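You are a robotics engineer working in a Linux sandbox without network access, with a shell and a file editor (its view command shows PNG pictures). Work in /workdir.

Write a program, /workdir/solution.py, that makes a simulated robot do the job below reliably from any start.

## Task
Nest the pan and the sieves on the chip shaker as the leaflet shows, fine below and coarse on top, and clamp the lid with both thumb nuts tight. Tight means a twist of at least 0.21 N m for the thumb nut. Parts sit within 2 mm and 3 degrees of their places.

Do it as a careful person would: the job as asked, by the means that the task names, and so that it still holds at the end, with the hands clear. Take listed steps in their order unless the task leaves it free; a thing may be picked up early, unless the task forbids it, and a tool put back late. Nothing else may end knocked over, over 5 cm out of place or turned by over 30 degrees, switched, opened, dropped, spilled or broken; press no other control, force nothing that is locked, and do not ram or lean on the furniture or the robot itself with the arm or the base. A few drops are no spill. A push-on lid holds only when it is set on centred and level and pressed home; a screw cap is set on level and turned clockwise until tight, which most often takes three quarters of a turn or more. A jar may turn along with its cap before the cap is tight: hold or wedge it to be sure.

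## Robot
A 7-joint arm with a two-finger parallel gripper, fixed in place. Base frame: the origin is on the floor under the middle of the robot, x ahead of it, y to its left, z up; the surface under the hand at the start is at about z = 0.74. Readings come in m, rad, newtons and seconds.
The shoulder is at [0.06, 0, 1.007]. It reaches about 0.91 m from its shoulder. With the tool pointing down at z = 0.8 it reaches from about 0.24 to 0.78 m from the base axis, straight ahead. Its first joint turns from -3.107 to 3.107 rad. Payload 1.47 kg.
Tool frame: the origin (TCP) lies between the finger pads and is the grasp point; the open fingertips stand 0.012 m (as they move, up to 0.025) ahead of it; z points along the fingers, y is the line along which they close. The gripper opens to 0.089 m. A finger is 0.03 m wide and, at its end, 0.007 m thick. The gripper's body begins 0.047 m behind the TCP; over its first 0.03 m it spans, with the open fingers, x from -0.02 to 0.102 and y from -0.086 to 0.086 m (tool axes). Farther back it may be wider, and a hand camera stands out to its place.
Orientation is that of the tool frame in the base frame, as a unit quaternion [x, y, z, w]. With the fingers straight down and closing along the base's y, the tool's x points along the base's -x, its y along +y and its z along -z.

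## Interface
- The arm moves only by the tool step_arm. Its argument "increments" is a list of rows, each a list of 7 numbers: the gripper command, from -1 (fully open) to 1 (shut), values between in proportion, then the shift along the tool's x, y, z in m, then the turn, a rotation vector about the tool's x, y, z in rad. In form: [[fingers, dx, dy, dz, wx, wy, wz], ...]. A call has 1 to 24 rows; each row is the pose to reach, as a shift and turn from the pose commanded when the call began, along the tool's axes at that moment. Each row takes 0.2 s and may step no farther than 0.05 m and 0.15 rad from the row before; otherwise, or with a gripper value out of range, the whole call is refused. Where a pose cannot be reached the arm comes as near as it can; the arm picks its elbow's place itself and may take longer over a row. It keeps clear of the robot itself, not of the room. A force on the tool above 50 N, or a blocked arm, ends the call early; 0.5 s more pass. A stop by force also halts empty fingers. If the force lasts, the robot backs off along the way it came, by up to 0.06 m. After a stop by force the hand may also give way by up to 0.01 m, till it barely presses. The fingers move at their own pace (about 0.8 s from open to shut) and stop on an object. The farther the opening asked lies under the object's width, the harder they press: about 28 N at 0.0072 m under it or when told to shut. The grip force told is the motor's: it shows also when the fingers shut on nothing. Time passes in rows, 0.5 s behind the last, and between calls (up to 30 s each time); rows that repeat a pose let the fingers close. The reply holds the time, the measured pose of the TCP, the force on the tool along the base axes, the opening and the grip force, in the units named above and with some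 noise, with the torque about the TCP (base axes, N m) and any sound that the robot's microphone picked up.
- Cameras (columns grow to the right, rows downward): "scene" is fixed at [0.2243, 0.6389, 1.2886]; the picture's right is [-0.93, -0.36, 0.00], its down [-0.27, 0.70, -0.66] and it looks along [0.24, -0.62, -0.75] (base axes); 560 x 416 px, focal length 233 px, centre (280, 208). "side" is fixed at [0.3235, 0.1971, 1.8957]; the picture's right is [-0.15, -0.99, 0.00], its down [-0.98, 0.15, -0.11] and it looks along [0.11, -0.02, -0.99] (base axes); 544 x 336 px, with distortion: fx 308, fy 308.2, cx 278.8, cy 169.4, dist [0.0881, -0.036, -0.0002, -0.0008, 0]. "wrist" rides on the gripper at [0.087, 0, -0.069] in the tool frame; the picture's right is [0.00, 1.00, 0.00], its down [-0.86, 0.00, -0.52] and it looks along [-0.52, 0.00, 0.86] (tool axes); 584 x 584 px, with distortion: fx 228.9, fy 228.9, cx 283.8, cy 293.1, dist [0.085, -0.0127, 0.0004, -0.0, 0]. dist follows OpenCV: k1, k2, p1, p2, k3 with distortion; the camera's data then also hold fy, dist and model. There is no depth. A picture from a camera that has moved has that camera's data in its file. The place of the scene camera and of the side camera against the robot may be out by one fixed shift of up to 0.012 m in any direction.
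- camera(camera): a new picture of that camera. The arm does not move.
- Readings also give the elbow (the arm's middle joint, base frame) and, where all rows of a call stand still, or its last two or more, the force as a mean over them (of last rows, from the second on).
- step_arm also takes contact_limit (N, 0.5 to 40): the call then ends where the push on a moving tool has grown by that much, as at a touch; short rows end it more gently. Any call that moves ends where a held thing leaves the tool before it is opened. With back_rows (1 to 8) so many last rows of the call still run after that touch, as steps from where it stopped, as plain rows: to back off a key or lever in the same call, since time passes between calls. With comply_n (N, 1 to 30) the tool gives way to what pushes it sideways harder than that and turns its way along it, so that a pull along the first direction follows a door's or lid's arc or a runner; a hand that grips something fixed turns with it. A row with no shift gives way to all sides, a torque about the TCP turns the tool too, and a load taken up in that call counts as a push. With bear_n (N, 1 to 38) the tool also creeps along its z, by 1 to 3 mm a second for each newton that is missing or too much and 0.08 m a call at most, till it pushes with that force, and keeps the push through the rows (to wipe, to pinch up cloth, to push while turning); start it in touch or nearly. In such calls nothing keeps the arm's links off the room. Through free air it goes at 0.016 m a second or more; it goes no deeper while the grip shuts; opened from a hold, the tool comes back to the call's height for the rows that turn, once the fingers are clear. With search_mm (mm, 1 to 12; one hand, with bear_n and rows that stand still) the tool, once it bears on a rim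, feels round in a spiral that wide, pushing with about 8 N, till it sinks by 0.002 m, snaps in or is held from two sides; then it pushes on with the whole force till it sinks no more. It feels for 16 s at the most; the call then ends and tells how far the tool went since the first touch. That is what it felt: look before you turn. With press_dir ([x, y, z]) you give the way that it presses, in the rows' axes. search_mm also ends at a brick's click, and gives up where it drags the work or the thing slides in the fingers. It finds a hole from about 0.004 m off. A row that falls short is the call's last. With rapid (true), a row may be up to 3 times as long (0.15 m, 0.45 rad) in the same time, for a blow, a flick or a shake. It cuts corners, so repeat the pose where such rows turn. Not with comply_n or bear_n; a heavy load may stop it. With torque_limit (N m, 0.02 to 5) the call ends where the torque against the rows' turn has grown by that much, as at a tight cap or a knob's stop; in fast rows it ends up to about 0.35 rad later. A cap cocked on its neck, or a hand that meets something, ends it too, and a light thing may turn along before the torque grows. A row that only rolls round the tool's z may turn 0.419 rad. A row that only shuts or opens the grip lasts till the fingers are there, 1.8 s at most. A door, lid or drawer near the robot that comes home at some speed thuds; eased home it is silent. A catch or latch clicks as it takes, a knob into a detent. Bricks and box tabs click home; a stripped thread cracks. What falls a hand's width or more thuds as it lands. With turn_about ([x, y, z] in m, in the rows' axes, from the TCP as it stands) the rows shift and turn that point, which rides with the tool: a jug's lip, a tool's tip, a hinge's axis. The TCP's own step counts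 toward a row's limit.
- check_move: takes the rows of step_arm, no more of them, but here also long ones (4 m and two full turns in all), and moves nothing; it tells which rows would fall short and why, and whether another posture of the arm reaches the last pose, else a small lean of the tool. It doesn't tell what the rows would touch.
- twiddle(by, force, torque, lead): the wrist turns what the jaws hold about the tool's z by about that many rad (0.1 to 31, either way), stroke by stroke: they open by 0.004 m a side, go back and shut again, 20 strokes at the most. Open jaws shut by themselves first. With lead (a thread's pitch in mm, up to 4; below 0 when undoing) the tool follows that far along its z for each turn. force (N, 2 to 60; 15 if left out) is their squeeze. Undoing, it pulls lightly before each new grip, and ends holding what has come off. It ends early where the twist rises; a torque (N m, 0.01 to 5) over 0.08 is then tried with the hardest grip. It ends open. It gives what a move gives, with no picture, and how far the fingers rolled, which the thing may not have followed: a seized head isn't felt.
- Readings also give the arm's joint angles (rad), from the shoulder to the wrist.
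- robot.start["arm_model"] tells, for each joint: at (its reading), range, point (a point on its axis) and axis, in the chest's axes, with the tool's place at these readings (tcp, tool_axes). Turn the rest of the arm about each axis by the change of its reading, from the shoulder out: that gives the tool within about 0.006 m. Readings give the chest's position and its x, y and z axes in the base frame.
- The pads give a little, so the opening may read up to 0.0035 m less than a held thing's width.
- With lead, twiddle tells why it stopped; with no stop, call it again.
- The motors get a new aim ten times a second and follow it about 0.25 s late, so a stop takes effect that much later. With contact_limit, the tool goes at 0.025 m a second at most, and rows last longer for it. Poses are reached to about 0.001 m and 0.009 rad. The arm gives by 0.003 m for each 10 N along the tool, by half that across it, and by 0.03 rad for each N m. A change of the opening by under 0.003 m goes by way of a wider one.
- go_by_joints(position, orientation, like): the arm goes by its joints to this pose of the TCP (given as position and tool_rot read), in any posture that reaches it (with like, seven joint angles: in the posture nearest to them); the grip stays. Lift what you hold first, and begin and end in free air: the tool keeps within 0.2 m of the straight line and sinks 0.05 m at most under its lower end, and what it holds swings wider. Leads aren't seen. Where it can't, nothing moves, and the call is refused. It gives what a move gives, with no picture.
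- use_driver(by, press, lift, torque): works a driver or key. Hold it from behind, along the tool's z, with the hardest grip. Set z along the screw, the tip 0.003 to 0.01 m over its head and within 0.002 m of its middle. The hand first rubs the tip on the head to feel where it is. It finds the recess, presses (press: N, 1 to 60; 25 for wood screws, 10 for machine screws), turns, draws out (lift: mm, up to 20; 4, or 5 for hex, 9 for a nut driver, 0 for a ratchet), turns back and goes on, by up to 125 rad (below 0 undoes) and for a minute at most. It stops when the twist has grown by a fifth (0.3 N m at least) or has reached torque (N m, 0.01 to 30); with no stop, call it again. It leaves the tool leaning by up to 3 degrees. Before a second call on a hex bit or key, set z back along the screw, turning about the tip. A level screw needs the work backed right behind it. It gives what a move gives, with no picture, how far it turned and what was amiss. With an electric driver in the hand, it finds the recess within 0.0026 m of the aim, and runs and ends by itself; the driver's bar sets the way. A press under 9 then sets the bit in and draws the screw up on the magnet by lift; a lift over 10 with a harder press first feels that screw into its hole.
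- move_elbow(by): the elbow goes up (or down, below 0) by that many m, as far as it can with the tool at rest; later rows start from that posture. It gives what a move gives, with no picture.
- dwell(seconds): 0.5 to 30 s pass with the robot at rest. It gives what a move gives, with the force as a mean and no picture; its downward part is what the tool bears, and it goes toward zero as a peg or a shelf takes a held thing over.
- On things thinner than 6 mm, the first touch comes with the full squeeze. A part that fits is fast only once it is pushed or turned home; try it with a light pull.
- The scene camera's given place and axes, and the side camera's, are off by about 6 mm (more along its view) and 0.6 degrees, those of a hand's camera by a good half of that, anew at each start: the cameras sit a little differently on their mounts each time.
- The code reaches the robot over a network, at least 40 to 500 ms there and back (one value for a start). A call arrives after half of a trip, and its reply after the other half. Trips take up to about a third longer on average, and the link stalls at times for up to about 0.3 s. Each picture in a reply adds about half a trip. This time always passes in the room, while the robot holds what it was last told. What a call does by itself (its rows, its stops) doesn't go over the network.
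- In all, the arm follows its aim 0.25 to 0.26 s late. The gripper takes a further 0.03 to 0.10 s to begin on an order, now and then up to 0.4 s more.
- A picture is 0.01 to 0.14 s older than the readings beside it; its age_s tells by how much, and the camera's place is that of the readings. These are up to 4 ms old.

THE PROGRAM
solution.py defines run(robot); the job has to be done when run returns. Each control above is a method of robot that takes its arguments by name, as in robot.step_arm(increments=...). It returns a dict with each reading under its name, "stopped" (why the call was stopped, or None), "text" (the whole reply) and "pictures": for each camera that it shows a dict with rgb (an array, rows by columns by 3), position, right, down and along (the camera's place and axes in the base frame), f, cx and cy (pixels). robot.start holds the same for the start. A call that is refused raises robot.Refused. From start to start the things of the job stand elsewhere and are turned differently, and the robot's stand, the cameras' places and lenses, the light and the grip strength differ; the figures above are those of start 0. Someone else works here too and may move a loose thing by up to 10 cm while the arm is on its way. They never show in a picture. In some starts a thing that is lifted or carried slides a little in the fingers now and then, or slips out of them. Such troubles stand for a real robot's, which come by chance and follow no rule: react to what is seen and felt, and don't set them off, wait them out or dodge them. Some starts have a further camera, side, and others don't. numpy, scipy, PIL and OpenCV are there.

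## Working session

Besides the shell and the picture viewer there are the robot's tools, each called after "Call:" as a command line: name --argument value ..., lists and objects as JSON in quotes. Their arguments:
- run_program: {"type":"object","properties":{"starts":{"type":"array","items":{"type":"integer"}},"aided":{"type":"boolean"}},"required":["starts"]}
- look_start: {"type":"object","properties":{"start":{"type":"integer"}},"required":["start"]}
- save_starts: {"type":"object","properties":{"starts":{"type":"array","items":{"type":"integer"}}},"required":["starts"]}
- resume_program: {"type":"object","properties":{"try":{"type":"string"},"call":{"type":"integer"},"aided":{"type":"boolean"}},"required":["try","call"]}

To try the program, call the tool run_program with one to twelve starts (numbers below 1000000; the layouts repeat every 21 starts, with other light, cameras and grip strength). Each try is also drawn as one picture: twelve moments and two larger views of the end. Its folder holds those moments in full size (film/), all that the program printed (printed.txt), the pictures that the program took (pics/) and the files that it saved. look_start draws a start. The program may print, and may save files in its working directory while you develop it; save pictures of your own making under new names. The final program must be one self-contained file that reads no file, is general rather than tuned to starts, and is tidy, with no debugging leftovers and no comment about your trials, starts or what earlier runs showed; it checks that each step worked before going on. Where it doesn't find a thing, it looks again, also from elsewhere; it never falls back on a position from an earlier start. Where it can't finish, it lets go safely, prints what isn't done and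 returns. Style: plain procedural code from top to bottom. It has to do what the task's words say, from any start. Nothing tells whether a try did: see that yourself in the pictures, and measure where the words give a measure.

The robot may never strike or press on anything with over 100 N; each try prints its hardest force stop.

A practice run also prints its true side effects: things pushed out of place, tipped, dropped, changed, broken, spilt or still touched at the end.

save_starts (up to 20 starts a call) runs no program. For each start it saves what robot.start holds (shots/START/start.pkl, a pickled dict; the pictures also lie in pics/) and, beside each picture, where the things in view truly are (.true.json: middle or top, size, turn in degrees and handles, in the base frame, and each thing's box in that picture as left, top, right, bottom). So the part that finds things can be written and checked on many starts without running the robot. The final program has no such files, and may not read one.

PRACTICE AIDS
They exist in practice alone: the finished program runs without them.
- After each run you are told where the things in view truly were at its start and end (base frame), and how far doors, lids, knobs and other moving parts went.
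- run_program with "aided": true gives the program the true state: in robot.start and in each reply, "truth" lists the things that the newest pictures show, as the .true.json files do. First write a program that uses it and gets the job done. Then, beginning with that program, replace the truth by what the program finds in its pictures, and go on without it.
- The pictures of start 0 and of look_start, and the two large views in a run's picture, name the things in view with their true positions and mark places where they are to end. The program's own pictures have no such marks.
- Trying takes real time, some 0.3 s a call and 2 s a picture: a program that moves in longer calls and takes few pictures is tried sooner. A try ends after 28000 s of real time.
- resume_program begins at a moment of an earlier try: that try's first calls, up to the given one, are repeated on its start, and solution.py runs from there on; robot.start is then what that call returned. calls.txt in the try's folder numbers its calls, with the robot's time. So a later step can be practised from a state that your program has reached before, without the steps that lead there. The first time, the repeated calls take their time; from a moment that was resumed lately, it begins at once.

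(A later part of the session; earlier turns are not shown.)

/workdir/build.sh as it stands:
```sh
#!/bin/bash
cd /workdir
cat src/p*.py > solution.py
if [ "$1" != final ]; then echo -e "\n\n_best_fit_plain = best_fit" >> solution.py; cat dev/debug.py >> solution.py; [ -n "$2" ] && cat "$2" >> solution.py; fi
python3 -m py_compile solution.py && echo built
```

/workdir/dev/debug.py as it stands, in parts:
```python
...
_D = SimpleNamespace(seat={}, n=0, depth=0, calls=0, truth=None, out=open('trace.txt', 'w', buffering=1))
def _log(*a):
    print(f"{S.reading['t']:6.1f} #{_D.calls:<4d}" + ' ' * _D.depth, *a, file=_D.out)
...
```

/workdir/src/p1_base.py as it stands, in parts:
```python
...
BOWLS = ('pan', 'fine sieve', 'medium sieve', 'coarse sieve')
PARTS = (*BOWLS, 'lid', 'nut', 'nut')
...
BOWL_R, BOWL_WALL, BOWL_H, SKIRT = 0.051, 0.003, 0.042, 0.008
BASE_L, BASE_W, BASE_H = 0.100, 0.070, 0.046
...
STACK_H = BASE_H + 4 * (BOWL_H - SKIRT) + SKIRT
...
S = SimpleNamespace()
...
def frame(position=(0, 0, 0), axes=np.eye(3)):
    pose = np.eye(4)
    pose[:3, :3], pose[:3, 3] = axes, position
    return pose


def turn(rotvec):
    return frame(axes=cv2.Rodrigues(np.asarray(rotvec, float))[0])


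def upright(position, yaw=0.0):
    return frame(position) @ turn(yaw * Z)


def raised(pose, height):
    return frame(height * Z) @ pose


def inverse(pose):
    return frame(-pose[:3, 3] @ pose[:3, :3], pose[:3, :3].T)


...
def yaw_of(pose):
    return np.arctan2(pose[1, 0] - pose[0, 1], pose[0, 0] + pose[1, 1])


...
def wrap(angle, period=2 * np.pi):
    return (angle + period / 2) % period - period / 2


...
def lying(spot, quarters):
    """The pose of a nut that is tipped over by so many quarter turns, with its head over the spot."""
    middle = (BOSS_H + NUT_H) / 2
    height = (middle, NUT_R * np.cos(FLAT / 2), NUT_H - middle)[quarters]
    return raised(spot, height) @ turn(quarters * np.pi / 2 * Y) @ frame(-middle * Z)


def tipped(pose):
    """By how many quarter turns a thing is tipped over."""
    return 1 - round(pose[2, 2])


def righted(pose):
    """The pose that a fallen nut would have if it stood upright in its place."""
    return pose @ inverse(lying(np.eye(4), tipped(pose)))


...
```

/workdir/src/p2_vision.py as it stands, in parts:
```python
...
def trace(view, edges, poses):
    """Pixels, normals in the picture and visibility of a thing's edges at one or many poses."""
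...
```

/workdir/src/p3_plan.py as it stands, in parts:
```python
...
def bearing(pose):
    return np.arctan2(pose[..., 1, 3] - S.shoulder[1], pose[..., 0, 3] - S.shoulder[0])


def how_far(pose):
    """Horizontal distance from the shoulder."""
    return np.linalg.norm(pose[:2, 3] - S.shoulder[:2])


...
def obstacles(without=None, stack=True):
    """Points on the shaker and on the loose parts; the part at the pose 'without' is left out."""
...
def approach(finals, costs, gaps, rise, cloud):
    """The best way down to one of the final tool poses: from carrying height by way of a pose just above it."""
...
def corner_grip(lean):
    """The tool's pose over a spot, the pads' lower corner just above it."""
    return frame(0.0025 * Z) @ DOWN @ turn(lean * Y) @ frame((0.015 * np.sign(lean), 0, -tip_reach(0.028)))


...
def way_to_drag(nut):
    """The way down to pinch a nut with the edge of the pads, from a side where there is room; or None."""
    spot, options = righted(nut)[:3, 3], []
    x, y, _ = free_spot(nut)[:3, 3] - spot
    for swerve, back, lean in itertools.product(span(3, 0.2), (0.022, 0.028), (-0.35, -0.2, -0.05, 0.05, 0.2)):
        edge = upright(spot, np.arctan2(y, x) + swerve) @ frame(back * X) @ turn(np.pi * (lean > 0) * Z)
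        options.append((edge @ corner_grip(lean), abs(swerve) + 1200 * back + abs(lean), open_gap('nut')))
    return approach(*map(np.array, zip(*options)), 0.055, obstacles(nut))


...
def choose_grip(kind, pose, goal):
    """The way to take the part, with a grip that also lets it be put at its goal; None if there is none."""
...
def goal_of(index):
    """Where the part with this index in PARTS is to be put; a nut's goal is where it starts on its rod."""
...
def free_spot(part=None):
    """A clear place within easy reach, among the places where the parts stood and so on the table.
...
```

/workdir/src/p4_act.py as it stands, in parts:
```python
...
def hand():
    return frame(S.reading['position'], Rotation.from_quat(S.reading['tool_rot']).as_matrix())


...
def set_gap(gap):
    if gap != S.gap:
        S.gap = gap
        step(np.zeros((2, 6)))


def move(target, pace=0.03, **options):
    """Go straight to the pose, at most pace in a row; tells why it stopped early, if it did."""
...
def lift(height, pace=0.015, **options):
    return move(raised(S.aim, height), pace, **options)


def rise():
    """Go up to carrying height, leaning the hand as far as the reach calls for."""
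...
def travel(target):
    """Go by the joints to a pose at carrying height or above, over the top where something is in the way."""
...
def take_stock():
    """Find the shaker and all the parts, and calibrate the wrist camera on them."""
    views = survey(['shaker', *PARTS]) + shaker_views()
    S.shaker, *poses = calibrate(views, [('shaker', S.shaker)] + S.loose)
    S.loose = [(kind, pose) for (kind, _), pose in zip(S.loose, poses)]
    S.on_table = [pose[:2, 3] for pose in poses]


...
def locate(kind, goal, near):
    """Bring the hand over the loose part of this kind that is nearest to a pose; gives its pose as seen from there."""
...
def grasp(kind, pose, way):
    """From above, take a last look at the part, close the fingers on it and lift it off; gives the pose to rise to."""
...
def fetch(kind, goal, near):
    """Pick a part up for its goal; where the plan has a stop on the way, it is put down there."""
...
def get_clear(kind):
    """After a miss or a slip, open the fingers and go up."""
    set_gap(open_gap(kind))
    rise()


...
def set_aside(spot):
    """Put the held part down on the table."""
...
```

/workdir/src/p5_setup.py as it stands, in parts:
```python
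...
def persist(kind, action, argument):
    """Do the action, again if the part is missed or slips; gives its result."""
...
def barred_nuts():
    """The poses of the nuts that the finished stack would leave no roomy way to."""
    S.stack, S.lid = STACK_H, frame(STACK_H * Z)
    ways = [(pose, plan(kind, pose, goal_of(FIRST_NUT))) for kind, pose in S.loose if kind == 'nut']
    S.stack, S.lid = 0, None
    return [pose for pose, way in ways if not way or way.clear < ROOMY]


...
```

View /tmp/a.png

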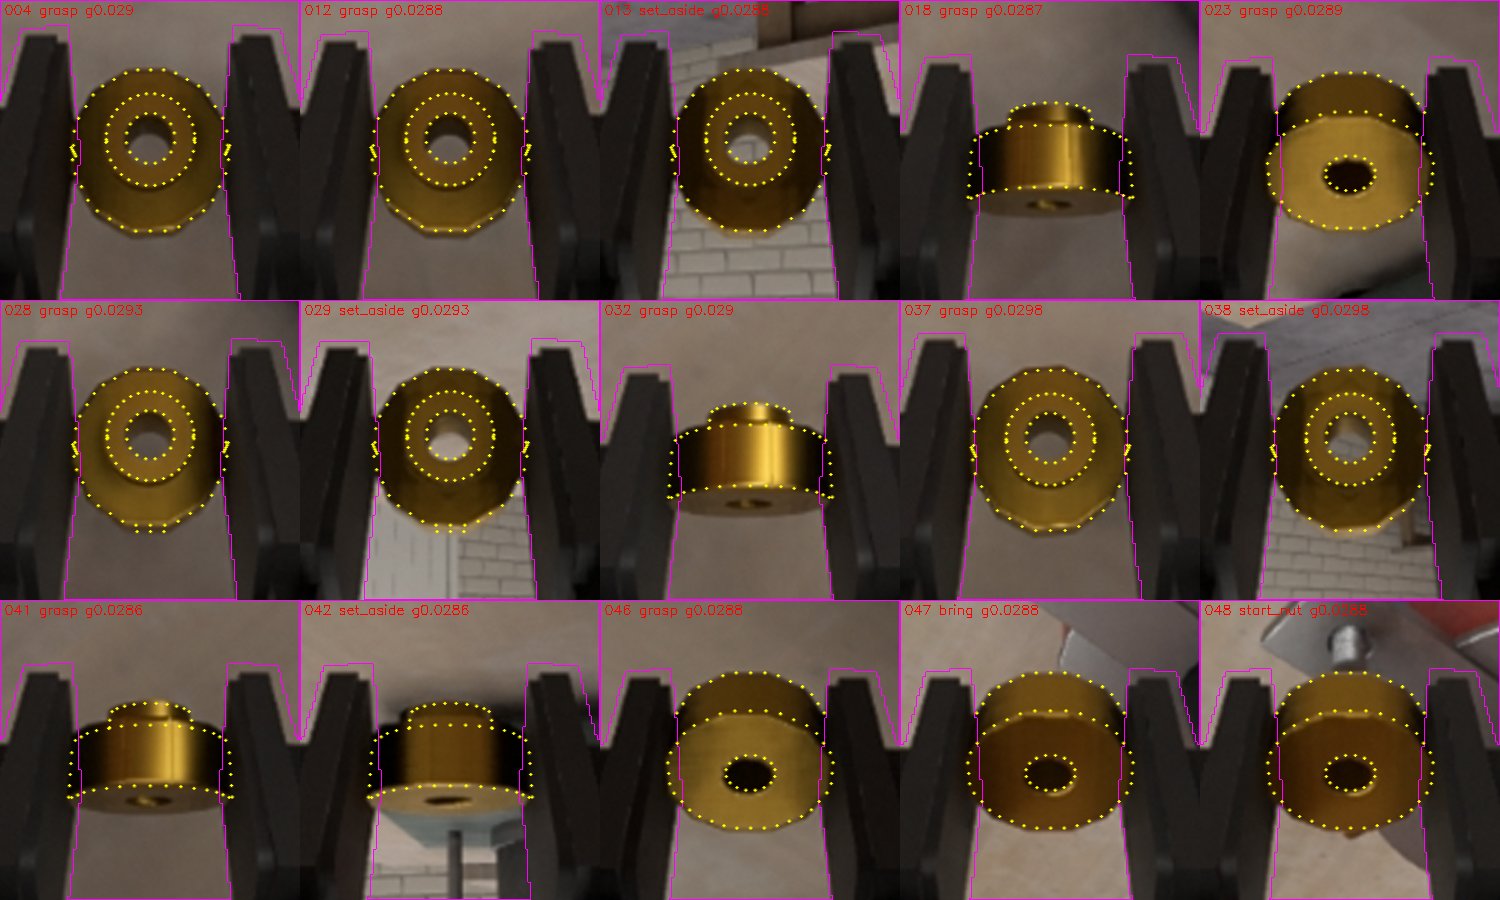

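```bash
cd /workdir; python3 - <<'E'
def sub(f,a,b):
    s=open(f).read(); assert s.count(a)==1,(f,a,s.count(a)); open(f,'w').write(s.replace(a,b))
sub('src/p3_plan.py','(-0.35, -0.2, -0.05, 0.05, 0.2)','(-0.35, -0.2, -0.05, 0.15, 0.3)')
sub('src/p3_plan.py','abs(swerve) + 1200 * back + abs(lean)','abs(swerve) + 1200 * back - 2 * abs(lean)')
E
cat > dev/ex19.py <<'E'

# practice: push a nut (on its side or upright) against the base or the leaflet, then fetch it
def _truth(name='thumb nut'):
    T = []
    for cam in S.robot.start['pictures']:
        T += S.robot.camera(camera=cam)['truth']; _D.calls += 1
    return sorted({(tuple(t['centre']), t['tilt'], t['yaw']) for t in T if t['name'] == name})

def _only(goal, f):
    global alike
    keep = alike
    alike = lambda kind, pose: [pose] if pose is goal else keep(kind, pose)
    try: return f()
    finally: alike = keep

def _scene(rng, side, leaflet):
    goal = goal_of(5)
    pose = locate('nut', goal, S.mine)
    if side:
        end = lying(free_spot(), 1) @ turn(np.pi * Z)
        way = choose_grip('nut', pose, end)
        if not way: return None
        move(grasp('nut', pose, way)); set_aside(end); rise()
        S.fallen = True; S.loose[-1] = ('nut', upright((*S.loose[-1][1][:2, 3], S.table)))
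        pose = locate('nut', goal, S.loose[-1][1])
    S.mine = pose
    for _ in range(40):
        if leaflet:
            (c, _, yaw), = leaflet
            n = upright((0, 0, 0), np.radians(yaw) - np.pi / 2)[:3, 0]
            wall = np.array([c[0], c[1], S.table]) + 0.10 * n + np.cross(Z, n) * rng.uniform(-0.15, 0.15)
            if how_far(frame(wall)) > 0.81: continue
        else:
            k = rng.integers(4); n = (S.shaker @ turn(k * np.pi / 2 * Z))[:3, 0]
            half, length = (BASE_L, BASE_W) if k % 2 == 0 else (BASE_W, BASE_L)
            wall = S.shaker[:3, 3] + half * n + np.cross(Z, n) * rng.uniform(-0.7, 0.7) * length
        head = upright(wall, np.arctan2(n[1], n[0]))
        pushes = [head @ frame(0.115 * X) @ turn(np.pi * (l > 0) * Z) @ corner_grip(l) for l in ((0.3,) if leaflet else (-0.35, 0.3))]
        pushes = [p for p in pushes if approach((frame(-0.065 * n) @ p)[None], np.zeros(1), [0.0], 0.055, obstacles(pose))]
        push = pushes and approach(pushes[0][None], np.zeros(1), [0.0], 0.055, obstacles(pose))
        if not push: continue
        end = lying(upright(wall + 0.058 * n, rng.uniform(-np.pi, np.pi)), tipped(pose))
        way = _only(end, lambda: choose_grip('nut', pose, end))
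        if way: break
    else: return None
    move(grasp('nut', pose, way)); _only(end, lambda: set_aside(end)); rise()
    S.mine = S.loose[-1][1]
    set_gap(0.012); travel(push.hover); move(raised(push.final, 0.03)); move(push.final, 0.005, contact_limit=4)
    move(frame(-0.075 * n) @ push.final, 0.003, contact_limit=2.5)
    move(frame(0.01 * n) @ S.aim); lift(0.05); rise()
    T = min(_truth(), key=lambda t: np.linalg.norm(t[0][:2] - wall[:2]))
    return T, round(float((np.array(T[0]) - wall) @ n), 3), round(wrap(T[2] - np.degrees(yaw_of(head)), 180))

def do_job():
    lift(max(0, S.table + 0.36 - hand()[2, 3]), 0.03)
    take_stock()
    leaflet = [(k[1], 0, -90) for k in _D.truth if k[0] == 'leaflet'][:1]
    leaflet = _truth('leaflet')[:1] or leaflet
    for nut in barred_nuts(): persist('nut', bring_closer, nut)
    for index, kind in enumerate(PARTS[:5]):
        pose = persist(kind, fit_part, index)
        S.left.remove(kind)
        if kind in BOWLS: S.stack = goal_of(index)[2, 3] - S.table + BOWL_H
        else: S.lid = inverse(S.shaker) @ upright((*pose[:2, 3], S.table + STACK_H), yaw_of(pose))
    rng = np.random.default_rng(int(abs(S.shaker[0, 3]) * 1e5))
    S.mine = free_spot()
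    for side, leaf in ((1, None), (1, None), (1, leaflet), (0, leaflet)):
        try: r = _scene(rng, side, leaf)
        except Lost:
            S.fallen = True; get_clear('nut'); r = 'lost in set-up'
        print('SCENE', side, bool(leaf), r); _log('SCENE', r)
        persist('nut', lambda _: (fetch('nut', goal_of(5), S.mine), set_aside(free_spot())), 0)
        S.mine = S.loose[-1][1]; rise(); print('  recovered, blocked', len(S.blocked))
_drag_out = drag_out
def drag_out(n):
    try: _drag_out(n); print('  dragged')
    except Lost: print('  drag blocked'); raise
E
./build.sh dbg dev/ex19.py
```

```text
built
```

Call:
run_program --starts '[2,3,17,20]' --aided true

```text
start 2: the program ran to its end; ended at 1326 s after 623 calls; force stops 0; side effects: none; picture: runs/043_start2/film.png
truly, at the start (base frame, m): chip shaker middle [0.47, -0.367, 0.844], turned 175.0 degrees; catch pan middle [0.649, -0.476, 0.761], turned 88.0 degrees; fine sieve middle [0.603, 0.085, 0.761], turned -95.0 degrees; medium sieve middle [0.503, -0.677, 0.761], turned -3.0 degrees; coarse sieve middle [0.763, -0.075, 0.761], turned -119.0 degrees; clamp lid middle [0.343, -0.129, 0.755], turned 69.0 degrees; thumb nut middle [0.616, -0.311, 0.748], turned -163.0 degrees; thumb nut middle [0.424, -0.537, 0.748], turned -74.0 degrees
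truly, at the end (base frame, m): chip shaker middle [0.47, -0.367, 0.844], turned 175.0 degrees; catch pan middle [0.47, -0.367, 0.807], turned 53.0 degrees; fine sieve middle [0.47, -0.367, 0.841], turned -131.0 degrees; medium sieve middle [0.47, -0.367, 0.875], turned 97.0 degrees; coarse sieve middle [0.47, -0.367, 0.909], turned -170.0 degrees; clamp lid middle [0.47, -0.368, 0.945], turned -5.0 degrees; thumb nut middle [0.552, -0.167, 0.754], turned -110.0 degrees; thumb nut middle [0.612, -0.008, 0.748], turned -169.0 degrees
SCENE 1 False (((0.481, -0.287, 0.754), 90, -172.0), 0.011, -77)
  dragged
  recovered, blocked 0
SCENE 1 False (((0.366, -0.312, 0.754), 90, 85.0), 0.008, 90)
  dragged
  recovered, blocked 0
SCENE 1 True (((0.736, -0.259, 0.754), 90, 176.0), 0.005, 0)
  drag blocked
  drag blocked
  drag blocked
  drag blocked
  drag blocked
  drag blocked
  dragged
  recovered, blocked 7
SCENE 0 True (((0.702, -0.262, 0.748), 0, -169.0), 0.038, 15)
  dragged
  recovered, blocked 7
Done: the stack is nested and both nuts are tight.
end t 1325.5 views 140 cpu 296

start 3: the program ran to its end; ended at 652 s after 383 calls; force stops 0; side effects: none; picture: runs/043_start3/film.png
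truly, at the start (base frame, m): chip shaker middle [0.678, -0.291, 0.844], turned 101.0 degrees; catch pan middle [0.397, -0.44, 0.761], turned 130.0 degrees; fine sieve middle [0.635, 0.22, 0.761], turned -12.0 degrees; medium sieve middle [0.643, -0.588, 0.761], turned -147.0 degrees; coarse sieve middle [0.63, -0.011, 0.761], turned 159.0 degrees; clamp lid middle [0.354, -0.014, 0.755], turned -160.0 degrees; thumb nut middle [0.407, -0.218, 0.748], turned 36.0 degrees; thumb nut middle [0.454, -0.136, 0.748], turned 168.0 degrees
truly, at the end (base frame, m): chip shaker middle [0.678, -0.291, 0.844], turned 101.0 degrees; catch pan middle [0.678, -0.291, 0.807], turned 112.0 degrees; fine sieve middle [0.678, -0.291, 0.841], turned -104.0 degrees; medium sieve middle [0.677, -0.291, 0.875], turned -58.0 degrees; coarse sieve middle [0.677, -0.291, 0.909], turned -160.0 degrees; clamp lid middle [0.679, -0.291, 0.945], turned -78.0 degrees; thumb nut middle [0.397, -0.441, 0.748], turned 58.0 degrees; thumb nut middle [0.454, -0.136, 0.748], turned 168.0 degrees
SCENE 1 False None
  recovered, blocked 0
SCENE 1 False (((0.682, -0.177, 0.754), 90, -179.0), 0.011, 80)
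  dragged
  recovered, blocked 0
SCENE 1 True None
  recovered, blocked 0
SCENE 0 True None
  recovered, blocked 0
Done: the stack is nested and both nuts are tight.
end t 652.1 views 96 cpu 111

start 17: the program ran to its end; ended at 1057 s after 550 calls; force stops 0; side effects: none; picture: runs/043_start17/film.png
truly, at the start (base frame, m): chip shaker middle [0.567, 0.084, 0.844], turned -86.0 degrees; catch pan middle [0.402, 0.113, 0.761], turned -148.0 degrees; fine sieve middle [0.782, 0.343, 0.761], turned 24.0 degrees; medium sieve middle [0.636, -0.294, 0.761], turned -146.0 degrees; coarse sieve middle [0.726, 0.112, 0.761], turned -66.0 degrees; clamp lid middle [0.463, 0.299, 0.755], turned 17.0 degrees; thumb nut middle [0.702, -0.064, 0.748], turned -18.0 degrees; thumb nut middle [0.486, -0.185, 0.748], turned -66.0 degrees
truly, at the end (base frame, m): chip shaker middle [0.567, 0.084, 0.844], turned -86.0 degrees; catch pan middle [0.567, 0.084, 0.807], turned -67.0 degrees; fine sieve middle [0.567, 0.084, 0.841], turned 12.0 degrees; medium sieve middle [0.568, 0.084, 0.875], turned -155.0 degrees; coarse sieve middle [0.567, 0.084, 0.909], turned -47.0 degrees; clamp lid middle [0.568, 0.084, 0.945], turned -86.0 degrees; thumb nut middle [0.585, -0.274, 0.754], turned -20.0 degrees; thumb nut middle [0.57, 0.314, 0.748], turned -166.0 degrees
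SCENE 1 False (((0.567, 0.192, 0.754), 90, -176.0), 0.008, -90)
  dragged
  recovered, blocked 0
SCENE 1 False (((0.62, -0.023, 0.754), 90, 173.0), 0.01, 79)
  dragged
  recovered, blocked 0
SCENE 1 True (((0.818, -0.06, 0.754), 90, -104.0), 0.005, 77)
  dragged
  recovered, blocked 1
SCENE 0 True (((0.787, -0.094, 0.748), 0, 166.0), 0.036, -13)
  recovered, blocked 1
Done: the stack is nested and both nuts are tight.
end t 1057.3 views 124 cpu 230

start 20: the program ran to its end; ended at 1300 s after 643 calls; force stops 0; side effects: none; picture: runs/043_start20/film.png
truly, at the start (base frame, m): chip shaker middle [0.571, 0.042, 0.844], turned -13.0 degrees; catch pan middle [0.661, -0.213, 0.761], turned 137.0 degrees; fine sieve middle [0.556, 0.241, 0.761], turned -101.0 degrees; medium sieve middle [0.42, -0.18, 0.761], turned 104.0 degrees; coarse sieve middle [0.665, 0.382, 0.761], turned 160.0 degrees; clamp lid middle [0.351, 0.32, 0.755], turned -83.0 degrees; thumb nut middle [0.737, 0.111, 0.748], turned -169.0 degrees; thumb nut middle [0.421, 0.122, 0.748], turned 178.0 degrees
truly, at the end (base frame, m): chip shaker middle [0.571, 0.042, 0.844], turned -13.0 degrees; catch pan middle [0.572, 0.042, 0.807], turned 119.0 degrees; fine sieve middle [0.572, 0.042, 0.841], turned -146.0 degrees; medium sieve middle [0.572, 0.043, 0.875], turned 136.0 degrees; coarse sieve middle [0.571, 0.043, 0.909], turned 115.0 degrees; clamp lid middle [0.571, 0.043, 0.945], turned -13.0 degrees; thumb nut middle [0.623, -0.208, 0.748], turned -86.0 degrees; thumb nut middle [0.561, 0.268, 0.755], turned -130.0 degrees; leaflet middle [0.897, -0.003, 0.873], turned -88.0 degrees
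SCENE 1 False (((0.621, 0.165, 0.754), 90, -152.0), 0.061, -49)
  recovered, blocked 0
SCENE 1 False lost in set-up
  recovered, blocked 0
SCENE 1 True (((0.744, -0.14, 0.754), 90, -19.0), 0.058, -21)
  recovered, blocked 0
SCENE 0 True (((0.741, -0.073, 0.748), 0, -103.0), 0.058, 75)
  recovered, blocked 0
Done: the stack is nested and both nuts are tight.
end t 1300.2 views 150 cpu 158
```

```bash
cd /workdir; python3 - <<'E'
import re,glob,numpy as np
for run in sorted(glob.glob('runs/043_*')):
    print(run); on=False
    for l in open(run+'/trace.txt'):
        if 'SCENE' in l: print('  ',l.strip()[:110])
        if '> drag_out' in l: on=True; n=0; continue
        if on:
            if 'way_to_drag' in l: print('     way',l.split('= ')[1].strip())
            m=re.search(r"contact_limit': (\d)\} .* e (\[.*?\]) F (\[.*?\]) .* g (\S+) (\w*)",l)
            if m: print('        lim',m[1],'e',m[2],'F',m[3],'g',m[4],m[5])
            elif ' F [' in l and np.linalg.norm(eval(re.search(r' F (\[.*?\])',l)[1]))>4: print('        !!',l[:150])
            if re.search(r'[!>] (drag_out|fetch|get_clear)',l): on=False
E
```

```text
runs/043_start17
   287.4 #178  SCENE (((0.567, 0.192, 0.754), 90, -176.0), 0.008, -90)
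     way way(<0.5669 0.2146 0.7710 y89.9 t20.1 v> c0.007)
        lim 4 e [0.3, 0.3, 0.9] F [-0.1, -0.2, 0.3] g 0.0481 
        lim 8 e [-0.0, 0.8, 0.1] F [0.4, -0.2, 0.5] g 0.029 
   560.1 #306  SCENE (((0.62, -0.023, 0.754), 90, 173.0), 0.01, 79)
     way way(<0.6224 -0.0366 0.7710 y-83.5 t20.1 v> c0.004)
        lim 4 e [-0.1, -1.5, 0.7] F [0.8, 0.1, 0.4] g 0.0481 
        lim 8 e [0.5, -2.1, 1.7] F [0.4, -0.4, -0.3] g 0.0308 
   789.5 #413  SCENE (((0.818, -0.06, 0.754), 90, -104.0), 0.005, 77)
     way way(<0.8064 -0.0663 0.7707 y20.4 t17.2 v> c0.021)
        lim 4 e [0.1, 0.2, -0.1] F [-0.2, 0.0, 0.0] g 0.048 
        lim 8 e [0.1, 0.4, -1.2] F [0.2, -0.8, 0.0] g 0.0161 
   1015.0 #526  SCENE (((0.787, -0.094, 0.748), 0, 166.0), 0.036, -13)
runs/043_start2
   316.4 #183  SCENE (((0.481, -0.287, 0.754), 90, -172.0), 0.011, -77)
     way way(<0.4820 -0.2679 0.7702 y88.2 t20.1 v> c0.005)
        lim 4 e [0.5, 0.5, 0.7] F [1.4, 0.5, 0.3] g 0.0478 
        lim 8 e [0.2, 0.2, 0.4] F [-0.1, -0.1, -0.1] g 0.0295 
   591.7 #315  SCENE (((0.366, -0.312, 0.754), 90, 85.0), 0.008, 90)
     way way(<0.3463 -0.3100 0.7702 y173.0 t20.1 v> c0.003)
        lim 4 e [0.8, -0.4, -0.4] F [-0.6, 0.2, -0.4] g 0.0482 
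        lim 8 e [0.4, 0.1, -0.2] F [-0.5, 0.5, 0.2] g 0.029 
   858.6 #433  SCENE (((0.736, -0.259, 0.754), 90, 176.0), 0.005, 0)
     way way(<0.7300 -0.2484 0.7699 y-65.8 t17.2 v> c0.021)
        lim 4 e [0.4, -0.6, 22.0] F [-0.8, 0.3, 1.4] g 0.0481 stopped
     way way(<0.7301 -0.2470 0.7702 y114.4 t20.1 v> c0.020)
        lim 4 e [-0.1, -1.1, 19.4] F [-1.3, -0.7, 0.7] g 0.0481 stopped
     way way(<0.7251 -0.2522 0.7699 y-43.0 t17.2 v> c0.021)
        lim 4 e [0.1, -0.1, 9.3] F [-1.1, 0.7, 0.3] g 0.0481 stopped
     way way(<0.7362 -0.2456 0.7702 y91.4 t20.1 v> c0.020)
        lim 4 e [0.9, -0.7, 28.4] F [-1.0, 0.7, 0.8] g 0.0481 stopped
     way way(<0.7365 -0.2474 0.7699 y-88.6 t17.2 v> c0.021)
        lim 4 e [0.1, -0.0, 27.0] F [-0.4, -0.5, -1.1] g 0.0481 stopped
     way way(<0.7249 -0.2510 0.7702 y137.3 t20.1 v> c0.020)
        lim 4 e [0.6, 0.3, 4.3] F [0.2, 0.5, -0.8] g 0.0481 stopped
     way way(<0.7219 -0.2565 0.7699 y-20.0 t17.2 v> c0.021)
        lim 4 e [0.1, -0.5, -0.6] F [-0.1, -0.3, 0.6] g 0.0481 
        lim 8 e [-0.2, -0.3, -0.5] F [0.4, -0.3, -0.7] g 0.016 
   1250.4 #584  SCENE (((0.702, -0.262, 0.748), 0, -169.0), 0.038, 15)
     way way(<0.6976 -0.2458 0.7702 y104.0 t20.1 v> c0.020)
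        lim 4 e [0.3, -0.3, -0.1] F [-0.6, -0.8, 0.4] g 0.0486 
        lim 8 e [0.3, 0.2, 0.0] F [0.0, -0.4, -0.4] g 0.0299 
runs/043_start20
   362.0 #197  SCENE (((0.621, 0.165, 0.754), 90, -152.0), 0.061, -49)
   602.2 #309  SCENE lost in set-up
   831.5 #421  SCENE (((0.744, -0.14, 0.754), 90, -19.0), 0.058, -21)
   1020.9 #511  SCENE (((0.741, -0.073, 0.748), 0, -103.0), 0.058, 75)
runs/043_start3
   246.4 #157  SCENE None
   358.6 #224  SCENE (((0.682, -0.177, 0.754), 90, -179.0), 0.011, 80)
     way way(<0.6785 -0.1591 0.7700 y102.0 t20.1 v> c0.007)
        lim 4 e [0.1, 0.2, -0.8] F [-0.2, 0.3, -0.4] g 0.0482 
        lim 8 e [-0.1, 1.2, -0.1] F [-0.2, -0.4, -0.7] g 0.0304 
   513.0 #303  SCENE None
   617.2 #362  SCENE None
```

```bash
cd /workdir; python3 - <<'E'
def sub(f,a,b):
    s=open(f).read(); assert s.count(a)==1,(f,a,s.count(a)); open(f,'w').write(s.replace(a,b))
sub('src/p3_plan.py','''    """The way down to pinch a nut with the edge of the pads, from a side where there is room; or None."""
    spot, options = righted(nut)[:3, 3], []
    x, y, _ = free_spot(nut)[:3, 3] - spot
''','''    """The way down to pinch a nut with the edge of the pads, from the robot's side if there is room; or None."""
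    spot, options = righted(nut)[:3, 3], []
''')
sub('src/p3_plan.py','''upright(spot, np.arctan2(y, x) + swerve) @ frame(back * X) @ turn(np.pi * (lean > 0) * Z)''','''upright(spot, bearing(nut) + swerve) @ frame(-back * X) @ turn(np.pi * (lean < 0) * Z)''')
E
sed -n '/^def way_to_drag/,/^def on_shaker/p' src/p3_plan.py; ./build.sh; awk 'length>120' src/*.py
```

```text
def way_to_drag(nut):
    """The way down to pinch a nut with the edge of the pads, from the robot's side if there is room; or None."""
    spot, options = righted(nut)[:3, 3], []
    for swerve, back, lean in itertools.product(span(3, 0.2), (0.022, 0.028), (-0.35, -0.2, -0.05, 0.15, 0.3)):
        edge = upright(spot, bearing(nut) + swerve) @ frame(-back * X) @ turn(np.pi * (lean < 0) * Z)
        options.append((edge @ corner_grip(lean), abs(swerve) + 1200 * back - 2 * abs(lean), open_gap('nut')))
    return approach(*map(np.array, zip(*options)), 0.055, obstacles(nut))


def on_shaker(pose):
built
```

Call:
run_program --starts '[136,137,138,139,140,141,142,143,144,145,146,147]'

```text
start 136: the program ran to its end; ended at 800 s after 480 calls; force stops 0; side effects: none; picture: runs/044_start136/film.png
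truly, at the start (base frame, m): chip shaker middle [0.678, -0.11, 0.844], turned -13.0 degrees; catch pan middle [0.711, -0.284, 0.761], turned 63.0 degrees; fine sieve middle [0.7, 0.247, 0.761], turned -70.0 degrees; medium sieve middle [0.662, -0.5, 0.761], turned -75.0 degrees; coarse sieve middle [0.7, 0.101, 0.761], turned 5.0 degrees; clamp lid middle [0.484, 0.269, 0.755], turned 119.0 degrees; thumb nut middle [0.519, -0.32, 0.748], turned 40.0 degrees; thumb nut middle [0.42, -0.241, 0.748], turned 120.0 degrees
truly, at the end (base frame, m): chip shaker middle [0.678, -0.11, 0.844], turned -13.0 degrees; catch pan middle [0.679, -0.11, 0.807], turned 5.0 degrees; fine sieve middle [0.678, -0.11, 0.841], turned -127.0 degrees; medium sieve middle [0.679, -0.11, 0.875], turned 21.0 degrees; coarse sieve middle [0.679, -0.11, 0.909], turned -23.0 degrees; clamp lid middle [0.679, -0.111, 0.945], turned 168.0 degrees; thumb nut middle [0.749, -0.126, 0.944], turned 102.0 degrees; thumb nut middle [0.608, -0.094, 0.944], turned -123.0 degrees; leaflet middle [0.944, -0.087, 0.873], turned -94.0 degrees
Done: the stack is nested and both nuts are tight.
end t 800.0 views 70 cpu 46

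start 137: the program ran to its end; ended at 954 s after 532 calls; force stops 0; side effects: none; picture: runs/044_start137/film.png
truly, at the start (base frame, m): chip shaker middle [0.645, -0.186, 0.844], turned 9.0 degrees; catch pan middle [0.721, -0.445, 0.761], turned -167.0 degrees; fine sieve middle [0.542, -0.03, 0.761], turned 174.0 degrees; medium sieve middle [0.431, -0.527, 0.761], turned 149.0 degrees; coarse sieve middle [0.761, 0.026, 0.761], turned 171.0 degrees; clamp lid middle [0.374, -0.09, 0.755], turned -2.0 degrees; thumb nut middle [0.451, -0.383, 0.748], turned -152.0 degrees; thumb nut middle [0.605, -0.435, 0.748], turned -4.0 degrees
truly, at the end (base frame, m): chip shaker middle [0.645, -0.186, 0.844], turned 9.0 degrees; catch pan middle [0.644, -0.186, 0.807], turned -23.0 degrees; fine sieve middle [0.645, -0.186, 0.841], turned 166.0 degrees; medium sieve middle [0.645, -0.186, 0.875], turned -175.0 degrees; coarse sieve middle [0.645, -0.186, 0.909], turned 134.0 degrees; clamp lid middle [0.645, -0.186, 0.945], turned 8.0 degrees; thumb nut middle [0.716, -0.176, 0.944], turned -77.0 degrees; thumb nut middle [0.574, -0.197, 0.944], turned -166.0 degrees; leaflet middle [0.946, -0.196, 0.873], turned -86.0 degrees
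Done: the stack is nested and both nuts are tight.
end t 954.2 views 86 cpu 75

start 138: the program ran to its end; ended at 705 s after 418 calls; force stops 0; side effects: none; picture: runs/044_start138/film.png
truly, at the start (base frame, m): chip shaker middle [0.552, -0.224, 0.844], turned -170.0 degrees; catch pan middle [0.804, -0.38, 0.761], turned -112.0 degrees; fine sieve middle [0.678, 0.267, 0.761], turned -38.0 degrees; medium sieve middle [0.5, -0.41, 0.761], turned -15.0 degrees; coarse sieve middle [0.732, 0.063, 0.761], turned -17.0 degrees; clamp lid middle [0.484, 0.049, 0.755], turned -23.0 degrees; thumb nut middle [0.701, -0.305, 0.748], turned -42.0 degrees; thumb nut middle [0.576, -0.51, 0.748], turned 31.0 degrees
truly, at the end (base frame, m): chip shaker middle [0.552, -0.224, 0.844], turned -170.0 degrees; catch pan middle [0.552, -0.224, 0.807], turned 3.0 degrees; fine sieve middle [0.552, -0.223, 0.841], turned -72.0 degrees; medium sieve middle [0.552, -0.224, 0.875], turned -6.0 degrees; coarse sieve middle [0.552, -0.224, 0.909], turned -54.0 degrees; clamp lid middle [0.552, -0.225, 0.945], turned -171.0 degrees; thumb nut middle [0.623, -0.212, 0.944], turned 42.0 degrees; thumb nut middle [0.481, -0.236, 0.944], turned 121.0 degrees
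Done: the stack is nested and both nuts are tight.
end t 704.6 views 67 cpu 45

start 139: the program ran to its end; ended at 811 s after 457 calls; force stops 0; side effects: none; picture: runs/044_start139/film.png
truly, at the start (base frame, m): chip shaker middle [0.498, 0.012, 0.844], turned -161.0 degrees; catch pan middle [0.726, 0.075, 0.761], turned -178.0 degrees; fine sieve middle [0.496, 0.405, 0.761], turned -74.0 degrees; medium sieve middle [0.403, -0.204, 0.761], turned -141.0 degrees; coarse sieve middle [0.721, 0.382, 0.761], turned -46.0 degrees; clamp lid middle [0.49, 0.23, 0.755], turned -82.0 degrees; thumb nut middle [0.652, -0.044, 0.748], turned 53.0 degrees; thumb nut middle [0.583, -0.294, 0.748], turned -142.0 degrees
truly, at the end (base frame, m): chip shaker middle [0.498, 0.012, 0.844], turned -161.0 degrees; catch pan middle [0.499, 0.013, 0.807], turned 168.0 degrees; fine sieve middle [0.499, 0.013, 0.841], turned -117.0 degrees; medium sieve middle [0.498, 0.013, 0.875], turned -79.0 degrees; coarse sieve middle [0.498, 0.013, 0.909], turned -148.0 degrees; clamp lid middle [0.498, 0.012, 0.945], turned -162.0 degrees; thumb nut middle [0.566, 0.035, 0.944], turned 127.0 degrees; thumb nut middle [0.43, -0.01, 0.944], turned 88.0 degrees
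Done: the stack is nested and both nuts are tight.
end t 810.5 views 79 cpu 53

start 140: the program ran to its end; ended at 677 s after 416 calls; force stops 0; side effects: none; picture: runs/044_start140/film.png
truly, at the start (base frame, m): chip shaker middle [0.45, 0.078, 0.844], turned 102.0 degrees; catch pan middle [0.665, -0.079, 0.761], turned 2.0 degrees; fine sieve middle [0.725, 0.38, 0.761], turned 19.0 degrees; medium sieve middle [0.679, -0.265, 0.761], turned 159.0 degrees; coarse sieve middle [0.75, 0.102, 0.761], turned 27.0 degrees; clamp lid middle [0.496, 0.325, 0.755], turned -66.0 degrees; thumb nut middle [0.419, -0.139, 0.748], turned 14.0 degrees; thumb nut middle [0.567, -0.125, 0.748], turned 82.0 degrees
truly, at the end (base frame, m): chip shaker middle [0.45, 0.078, 0.844], turned 102.0 degrees; catch pan middle [0.449, 0.078, 0.807], turned -75.0 degrees; fine sieve middle [0.449, 0.078, 0.841], turned 2.0 degrees; medium sieve middle [0.45, 0.077, 0.875], turned 142.0 degrees; coarse sieve middle [0.449, 0.077, 0.909], turned 53.0 degrees; clamp lid middle [0.45, 0.078, 0.945], turned -78.0 degrees; thumb nut middle [0.464, 0.007, 0.944], turned 124.0 degrees; thumb nut middle [0.435, 0.148, 0.944], turned -138.0 degrees
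Done: the stack is nested and both nuts are tight.
end t 676.9 views 64 cpu 39

start 141: the program ran to its end; ended at 776 s after 434 calls; force stops 0; side effects: none; picture: runs/044_start141/film.png
truly, at the start (base frame, m): chip shaker middle [0.663, -0.147, 0.844], turned 13.0 degrees; catch pan middle [0.67, -0.408, 0.761], turned -5.0 degrees; fine sieve middle [0.647, 0.218, 0.761], turned 4.0 degrees; medium sieve middle [0.434, -0.341, 0.761], turned 102.0 degrees; coarse sieve middle [0.628, 0.042, 0.761], turned 92.0 degrees; clamp lid middle [0.439, 0.112, 0.755], turned -32.0 degrees; thumb nut middle [0.47, -0.105, 0.748], turned 8.0 degrees; thumb nut middle [0.573, -0.28, 0.748], turned -119.0 degrees
truly, at the end (base frame, m): chip shaker middle [0.663, -0.147, 0.844], turned 13.0 degrees; catch pan middle [0.663, -0.147, 0.807], turned 114.0 degrees; fine sieve middle [0.663, -0.146, 0.841], turned -27.0 degrees; medium sieve middle [0.663, -0.147, 0.875], turned 146.0 degrees; coarse sieve middle [0.663, -0.146, 0.909], turned 75.0 degrees; clamp lid middle [0.663, -0.148, 0.945], turned -167.0 degrees; thumb nut middle [0.592, -0.163, 0.944], turned 77.0 degrees; thumb nut middle [0.733, -0.131, 0.944], turned -134.0 degrees; leaflet middle [0.939, -0.114, 0.873], turned -88.0 degrees
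Done: the stack is nested and both nuts are tight.
end t 775.8 views 64 cpu 40

start 142: the program ran to its end; ended at 969 s after 457 calls; force stops 0; side effects: none; picture: runs/044_start142/film.png
truly, at the start (base frame, m): chip shaker middle [0.692, 0.001, 0.844], turned -46.0 degrees; catch pan middle [0.437, 0.007, 0.761], turned 154.0 degrees; fine sieve middle [0.698, 0.354, 0.761], turned 60.0 degrees; medium sieve middle [0.46, -0.289, 0.761], turned 81.0 degrees; coarse sieve middle [0.624, 0.202, 0.761], turned -17.0 degrees; clamp lid middle [0.458, 0.327, 0.755], turned 99.0 degrees; thumb nut middle [0.495, -0.131, 0.748], turned 109.0 degrees; thumb nut middle [0.646, -0.255, 0.748], turned -18.0 degrees
truly, at the end (base frame, m): chip shaker middle [0.692, 0.001, 0.844], turned -46.0 degrees; catch pan middle [0.692, 0.002, 0.807], turned 92.0 degrees; fine sieve middle [0.692, 0.001, 0.841], turned 75.0 degrees; medium sieve middle [0.692, 0.001, 0.875], turned 111.0 degrees; coarse sieve middle [0.692, 0.002, 0.909], turned -46.0 degrees; clamp lid middle [0.693, 0.002, 0.945], turned 134.0 degrees; thumb nut middle [0.642, 0.053, 0.944], turned -144.0 degrees; thumb nut middle [0.742, -0.05, 0.944], turned 56.0 degrees; leaflet middle [0.954, -0.026, 0.873], turned -89.0 degrees
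Done: the stack is nested and both nuts are tight.
end t 967.6 views 71 cpu 48

start 143: the program ran to its end; ended at 680 s after 403 calls; force stops 0; side effects: none; picture: runs/044_start143/film.png
truly, at the start (base frame, m): chip shaker middle [0.567, 0.084, 0.844], turned -86.0 degrees; catch pan middle [0.402, 0.113, 0.761], turned -148.0 degrees; fine sieve middle [0.782, 0.343, 0.761], turned 24.0 degrees; medium sieve middle [0.636, -0.294, 0.761], turned -146.0 degrees; coarse sieve middle [0.726, 0.112, 0.761], turned -66.0 degrees; clamp lid middle [0.463, 0.299, 0.755], turned 17.0 degrees; thumb nut middle [0.702, -0.064, 0.748], turned -18.0 degrees; thumb nut middle [0.486, -0.185, 0.748], turned -66.0 degrees
truly, at the end (base frame, m): chip shaker middle [0.567, 0.084, 0.844], turned -86.0 degrees; catch pan middle [0.566, 0.084, 0.807], turned -66.0 degrees; fine sieve middle [0.566, 0.084, 0.841], turned 12.0 degrees; medium sieve middle [0.566, 0.084, 0.875], turned -156.0 degrees; coarse sieve middle [0.567, 0.084, 0.909], turned -46.0 degrees; clamp lid middle [0.568, 0.084, 0.945], turned -86.0 degrees; thumb nut middle [0.572, 0.012, 0.944], turned 64.0 degrees; thumb nut middle [0.562, 0.156, 0.944], turned 49.0 degrees; leaflet middle [0.925, 0.03, 0.873], turned -91.0 degrees
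Done: the stack is nested and both nuts are tight.
end t 679.6 views 62 cpu 39

start 144: the program ran to its end; ended at 745 s after 415 calls; force stops 0; side effects: none; picture: runs/044_start144/film.png
truly, at the start (base frame, m): chip shaker middle [0.471, -0.222, 0.844], turned 6.0 degrees; catch pan middle [0.66, -0.457, 0.761], turned -135.0 degrees; fine sieve middle [0.59, 0.138, 0.761], turned -24.0 degrees; medium sieve middle [0.455, -0.599, 0.761], turned -135.0 degrees; coarse sieve middle [0.66, -0.015, 0.761], turned -88.0 degrees; clamp lid middle [0.388, 0.017, 0.755], turned 31.0 degrees; thumb nut middle [0.664, -0.178, 0.748], turned 20.0 degrees; thumb nut middle [0.621, -0.322, 0.748], turned -22.0 degrees
truly, at the end (base frame, m): chip shaker middle [0.471, -0.222, 0.844], turned 6.0 degrees; catch pan middle [0.47, -0.221, 0.807], turned -68.0 degrees; fine sieve middle [0.471, -0.221, 0.841], turned -50.0 degrees; medium sieve middle [0.47, -0.222, 0.875], turned -160.0 degrees; coarse sieve middle [0.471, -0.221, 0.909], turned -114.0 degrees; clamp lid middle [0.471, -0.222, 0.945], turned 5.0 degrees; thumb nut middle [0.542, -0.214, 0.944], turned 103.0 degrees; thumb nut middle [0.399, -0.229, 0.944], turned 58.0 degrees
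Done: the stack is nested and both nuts are tight.
end t 744.4 views 65 cpu 44

start 145: the program ran to its end; ended at 712 s after 422 calls; force stops 0; side effects: none; picture: runs/044_start145/film.png
truly, at the start (base frame, m): chip shaker middle [0.495, -0.055, 0.844], turned -168.0 degrees; catch pan middle [0.767, -0.336, 0.761], turned 162.0 degrees; fine sieve middle [0.688, 0.122, 0.761], turned 135.0 degrees; medium sieve middle [0.431, -0.471, 0.761], turned 114.0 degrees; coarse sieve middle [0.7, -0.1, 0.761], turned -111.0 degrees; clamp lid middle [0.495, 0.184, 0.755], turned -63.0 degrees; thumb nut middle [0.541, -0.451, 0.748], turned -60.0 degrees; thumb nut middle [0.559, -0.291, 0.748], turned 147.0 degrees
truly, at the end (base frame, m): chip shaker middle [0.495, -0.055, 0.844], turned -168.0 degrees; catch pan middle [0.496, -0.056, 0.807], turned 113.0 degrees; fine sieve middle [0.495, -0.055, 0.841], turned 116.0 degrees; medium sieve middle [0.496, -0.055, 0.875], turned 170.0 degrees; coarse sieve middle [0.496, -0.055, 0.909], turned -115.0 degrees; clamp lid middle [0.495, -0.056, 0.945], turned -168.0 degrees; thumb nut middle [0.425, -0.071, 0.944], turned 52.0 degrees; thumb nut middle [0.566, -0.04, 0.944], turned -91.0 degrees
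Done: the stack is nested and both nuts are tight.
end t 711.9 views 68 cpu 46

start 146: the program ran to its end; ended at 711 s after 397 calls; force stops 0; side effects: none; picture: runs/044_start146/film.png
truly, at the start (base frame, m): chip shaker middle [0.571, 0.042, 0.844], turned -13.0 degrees; catch pan middle [0.661, -0.213, 0.761], turned 137.0 degrees; fine sieve middle [0.556, 0.241, 0.761], turned -101.0 degrees; medium sieve middle [0.42, -0.18, 0.761], turned 104.0 degrees; coarse sieve middle [0.665, 0.382, 0.761], turned 160.0 degrees; clamp lid middle [0.351, 0.32, 0.755], turned -83.0 degrees; thumb nut middle [0.737, 0.111, 0.748], turned -169.0 degrees; thumb nut middle [0.421, 0.122, 0.748], turned 178.0 degrees
truly, at the end (base frame, m): chip shaker middle [0.571, 0.042, 0.844], turned -13.0 degrees; catch pan middle [0.572, 0.042, 0.807], turned 123.0 degrees; fine sieve middle [0.571, 0.041, 0.841], turned -146.0 degrees; medium sieve middle [0.571, 0.041, 0.875], turned 153.0 degrees; coarse sieve middle [0.572, 0.042, 0.909], turned 117.0 degrees; clamp lid middle [0.571, 0.042, 0.945], turned -13.0 degrees; thumb nut middle [0.641, 0.025, 0.944], turned -85.0 degrees; thumb nut middle [0.501, 0.059, 0.944], turned -112.0 degrees; leaflet middle [0.897, -0.003, 0.873], turned -88.0 degrees
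Done: the stack is nested and both nuts are tight.
end t 710.1 views 65 cpu 40

start 147: the program ran to its end; ended at 909 s after 464 calls; force stops 0; side effects: none; picture: runs/044_start147/film.png
truly, at the start (base frame, m): chip shaker middle [0.674, 0.108, 0.844], turned 137.0 degrees; catch pan middle [0.679, -0.118, 0.761], turned -83.0 degrees; fine sieve middle [0.409, 0.519, 0.761], turned 47.0 degrees; medium sieve middle [0.64, -0.309, 0.761], turned -22.0 degrees; coarse sieve middle [0.728, 0.378, 0.761], turned -45.0 degrees; clamp lid middle [0.53, 0.349, 0.755], turned -14.0 degrees; thumb nut middle [0.493, 0.047, 0.748], turned -170.0 degrees; thumb nut middle [0.385, -0.18, 0.748], turned -145.0 degrees
truly, at the end (base frame, m): chip shaker middle [0.674, 0.108, 0.844], turned 137.0 degrees; catch pan middle [0.674, 0.108, 0.807], turned -137.0 degrees; fine sieve middle [0.674, 0.107, 0.841], turned -30.0 degrees; medium sieve middle [0.675, 0.107, 0.875], turned 11.0 degrees; coarse sieve middle [0.674, 0.107, 0.909], turned -137.0 degrees; clamp lid middle [0.675, 0.108, 0.945], turned -43.0 degrees; thumb nut middle [0.727, 0.059, 0.944], turned -110.0 degrees; thumb nut middle [0.622, 0.157, 0.944], turned -9.0 degrees; leaflet middle [0.928, 0.174, 0.873], turned -90.0 degrees
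Done: the stack is nested and both nuts are tight.
end t 908.1 views 71 cpu 47
```

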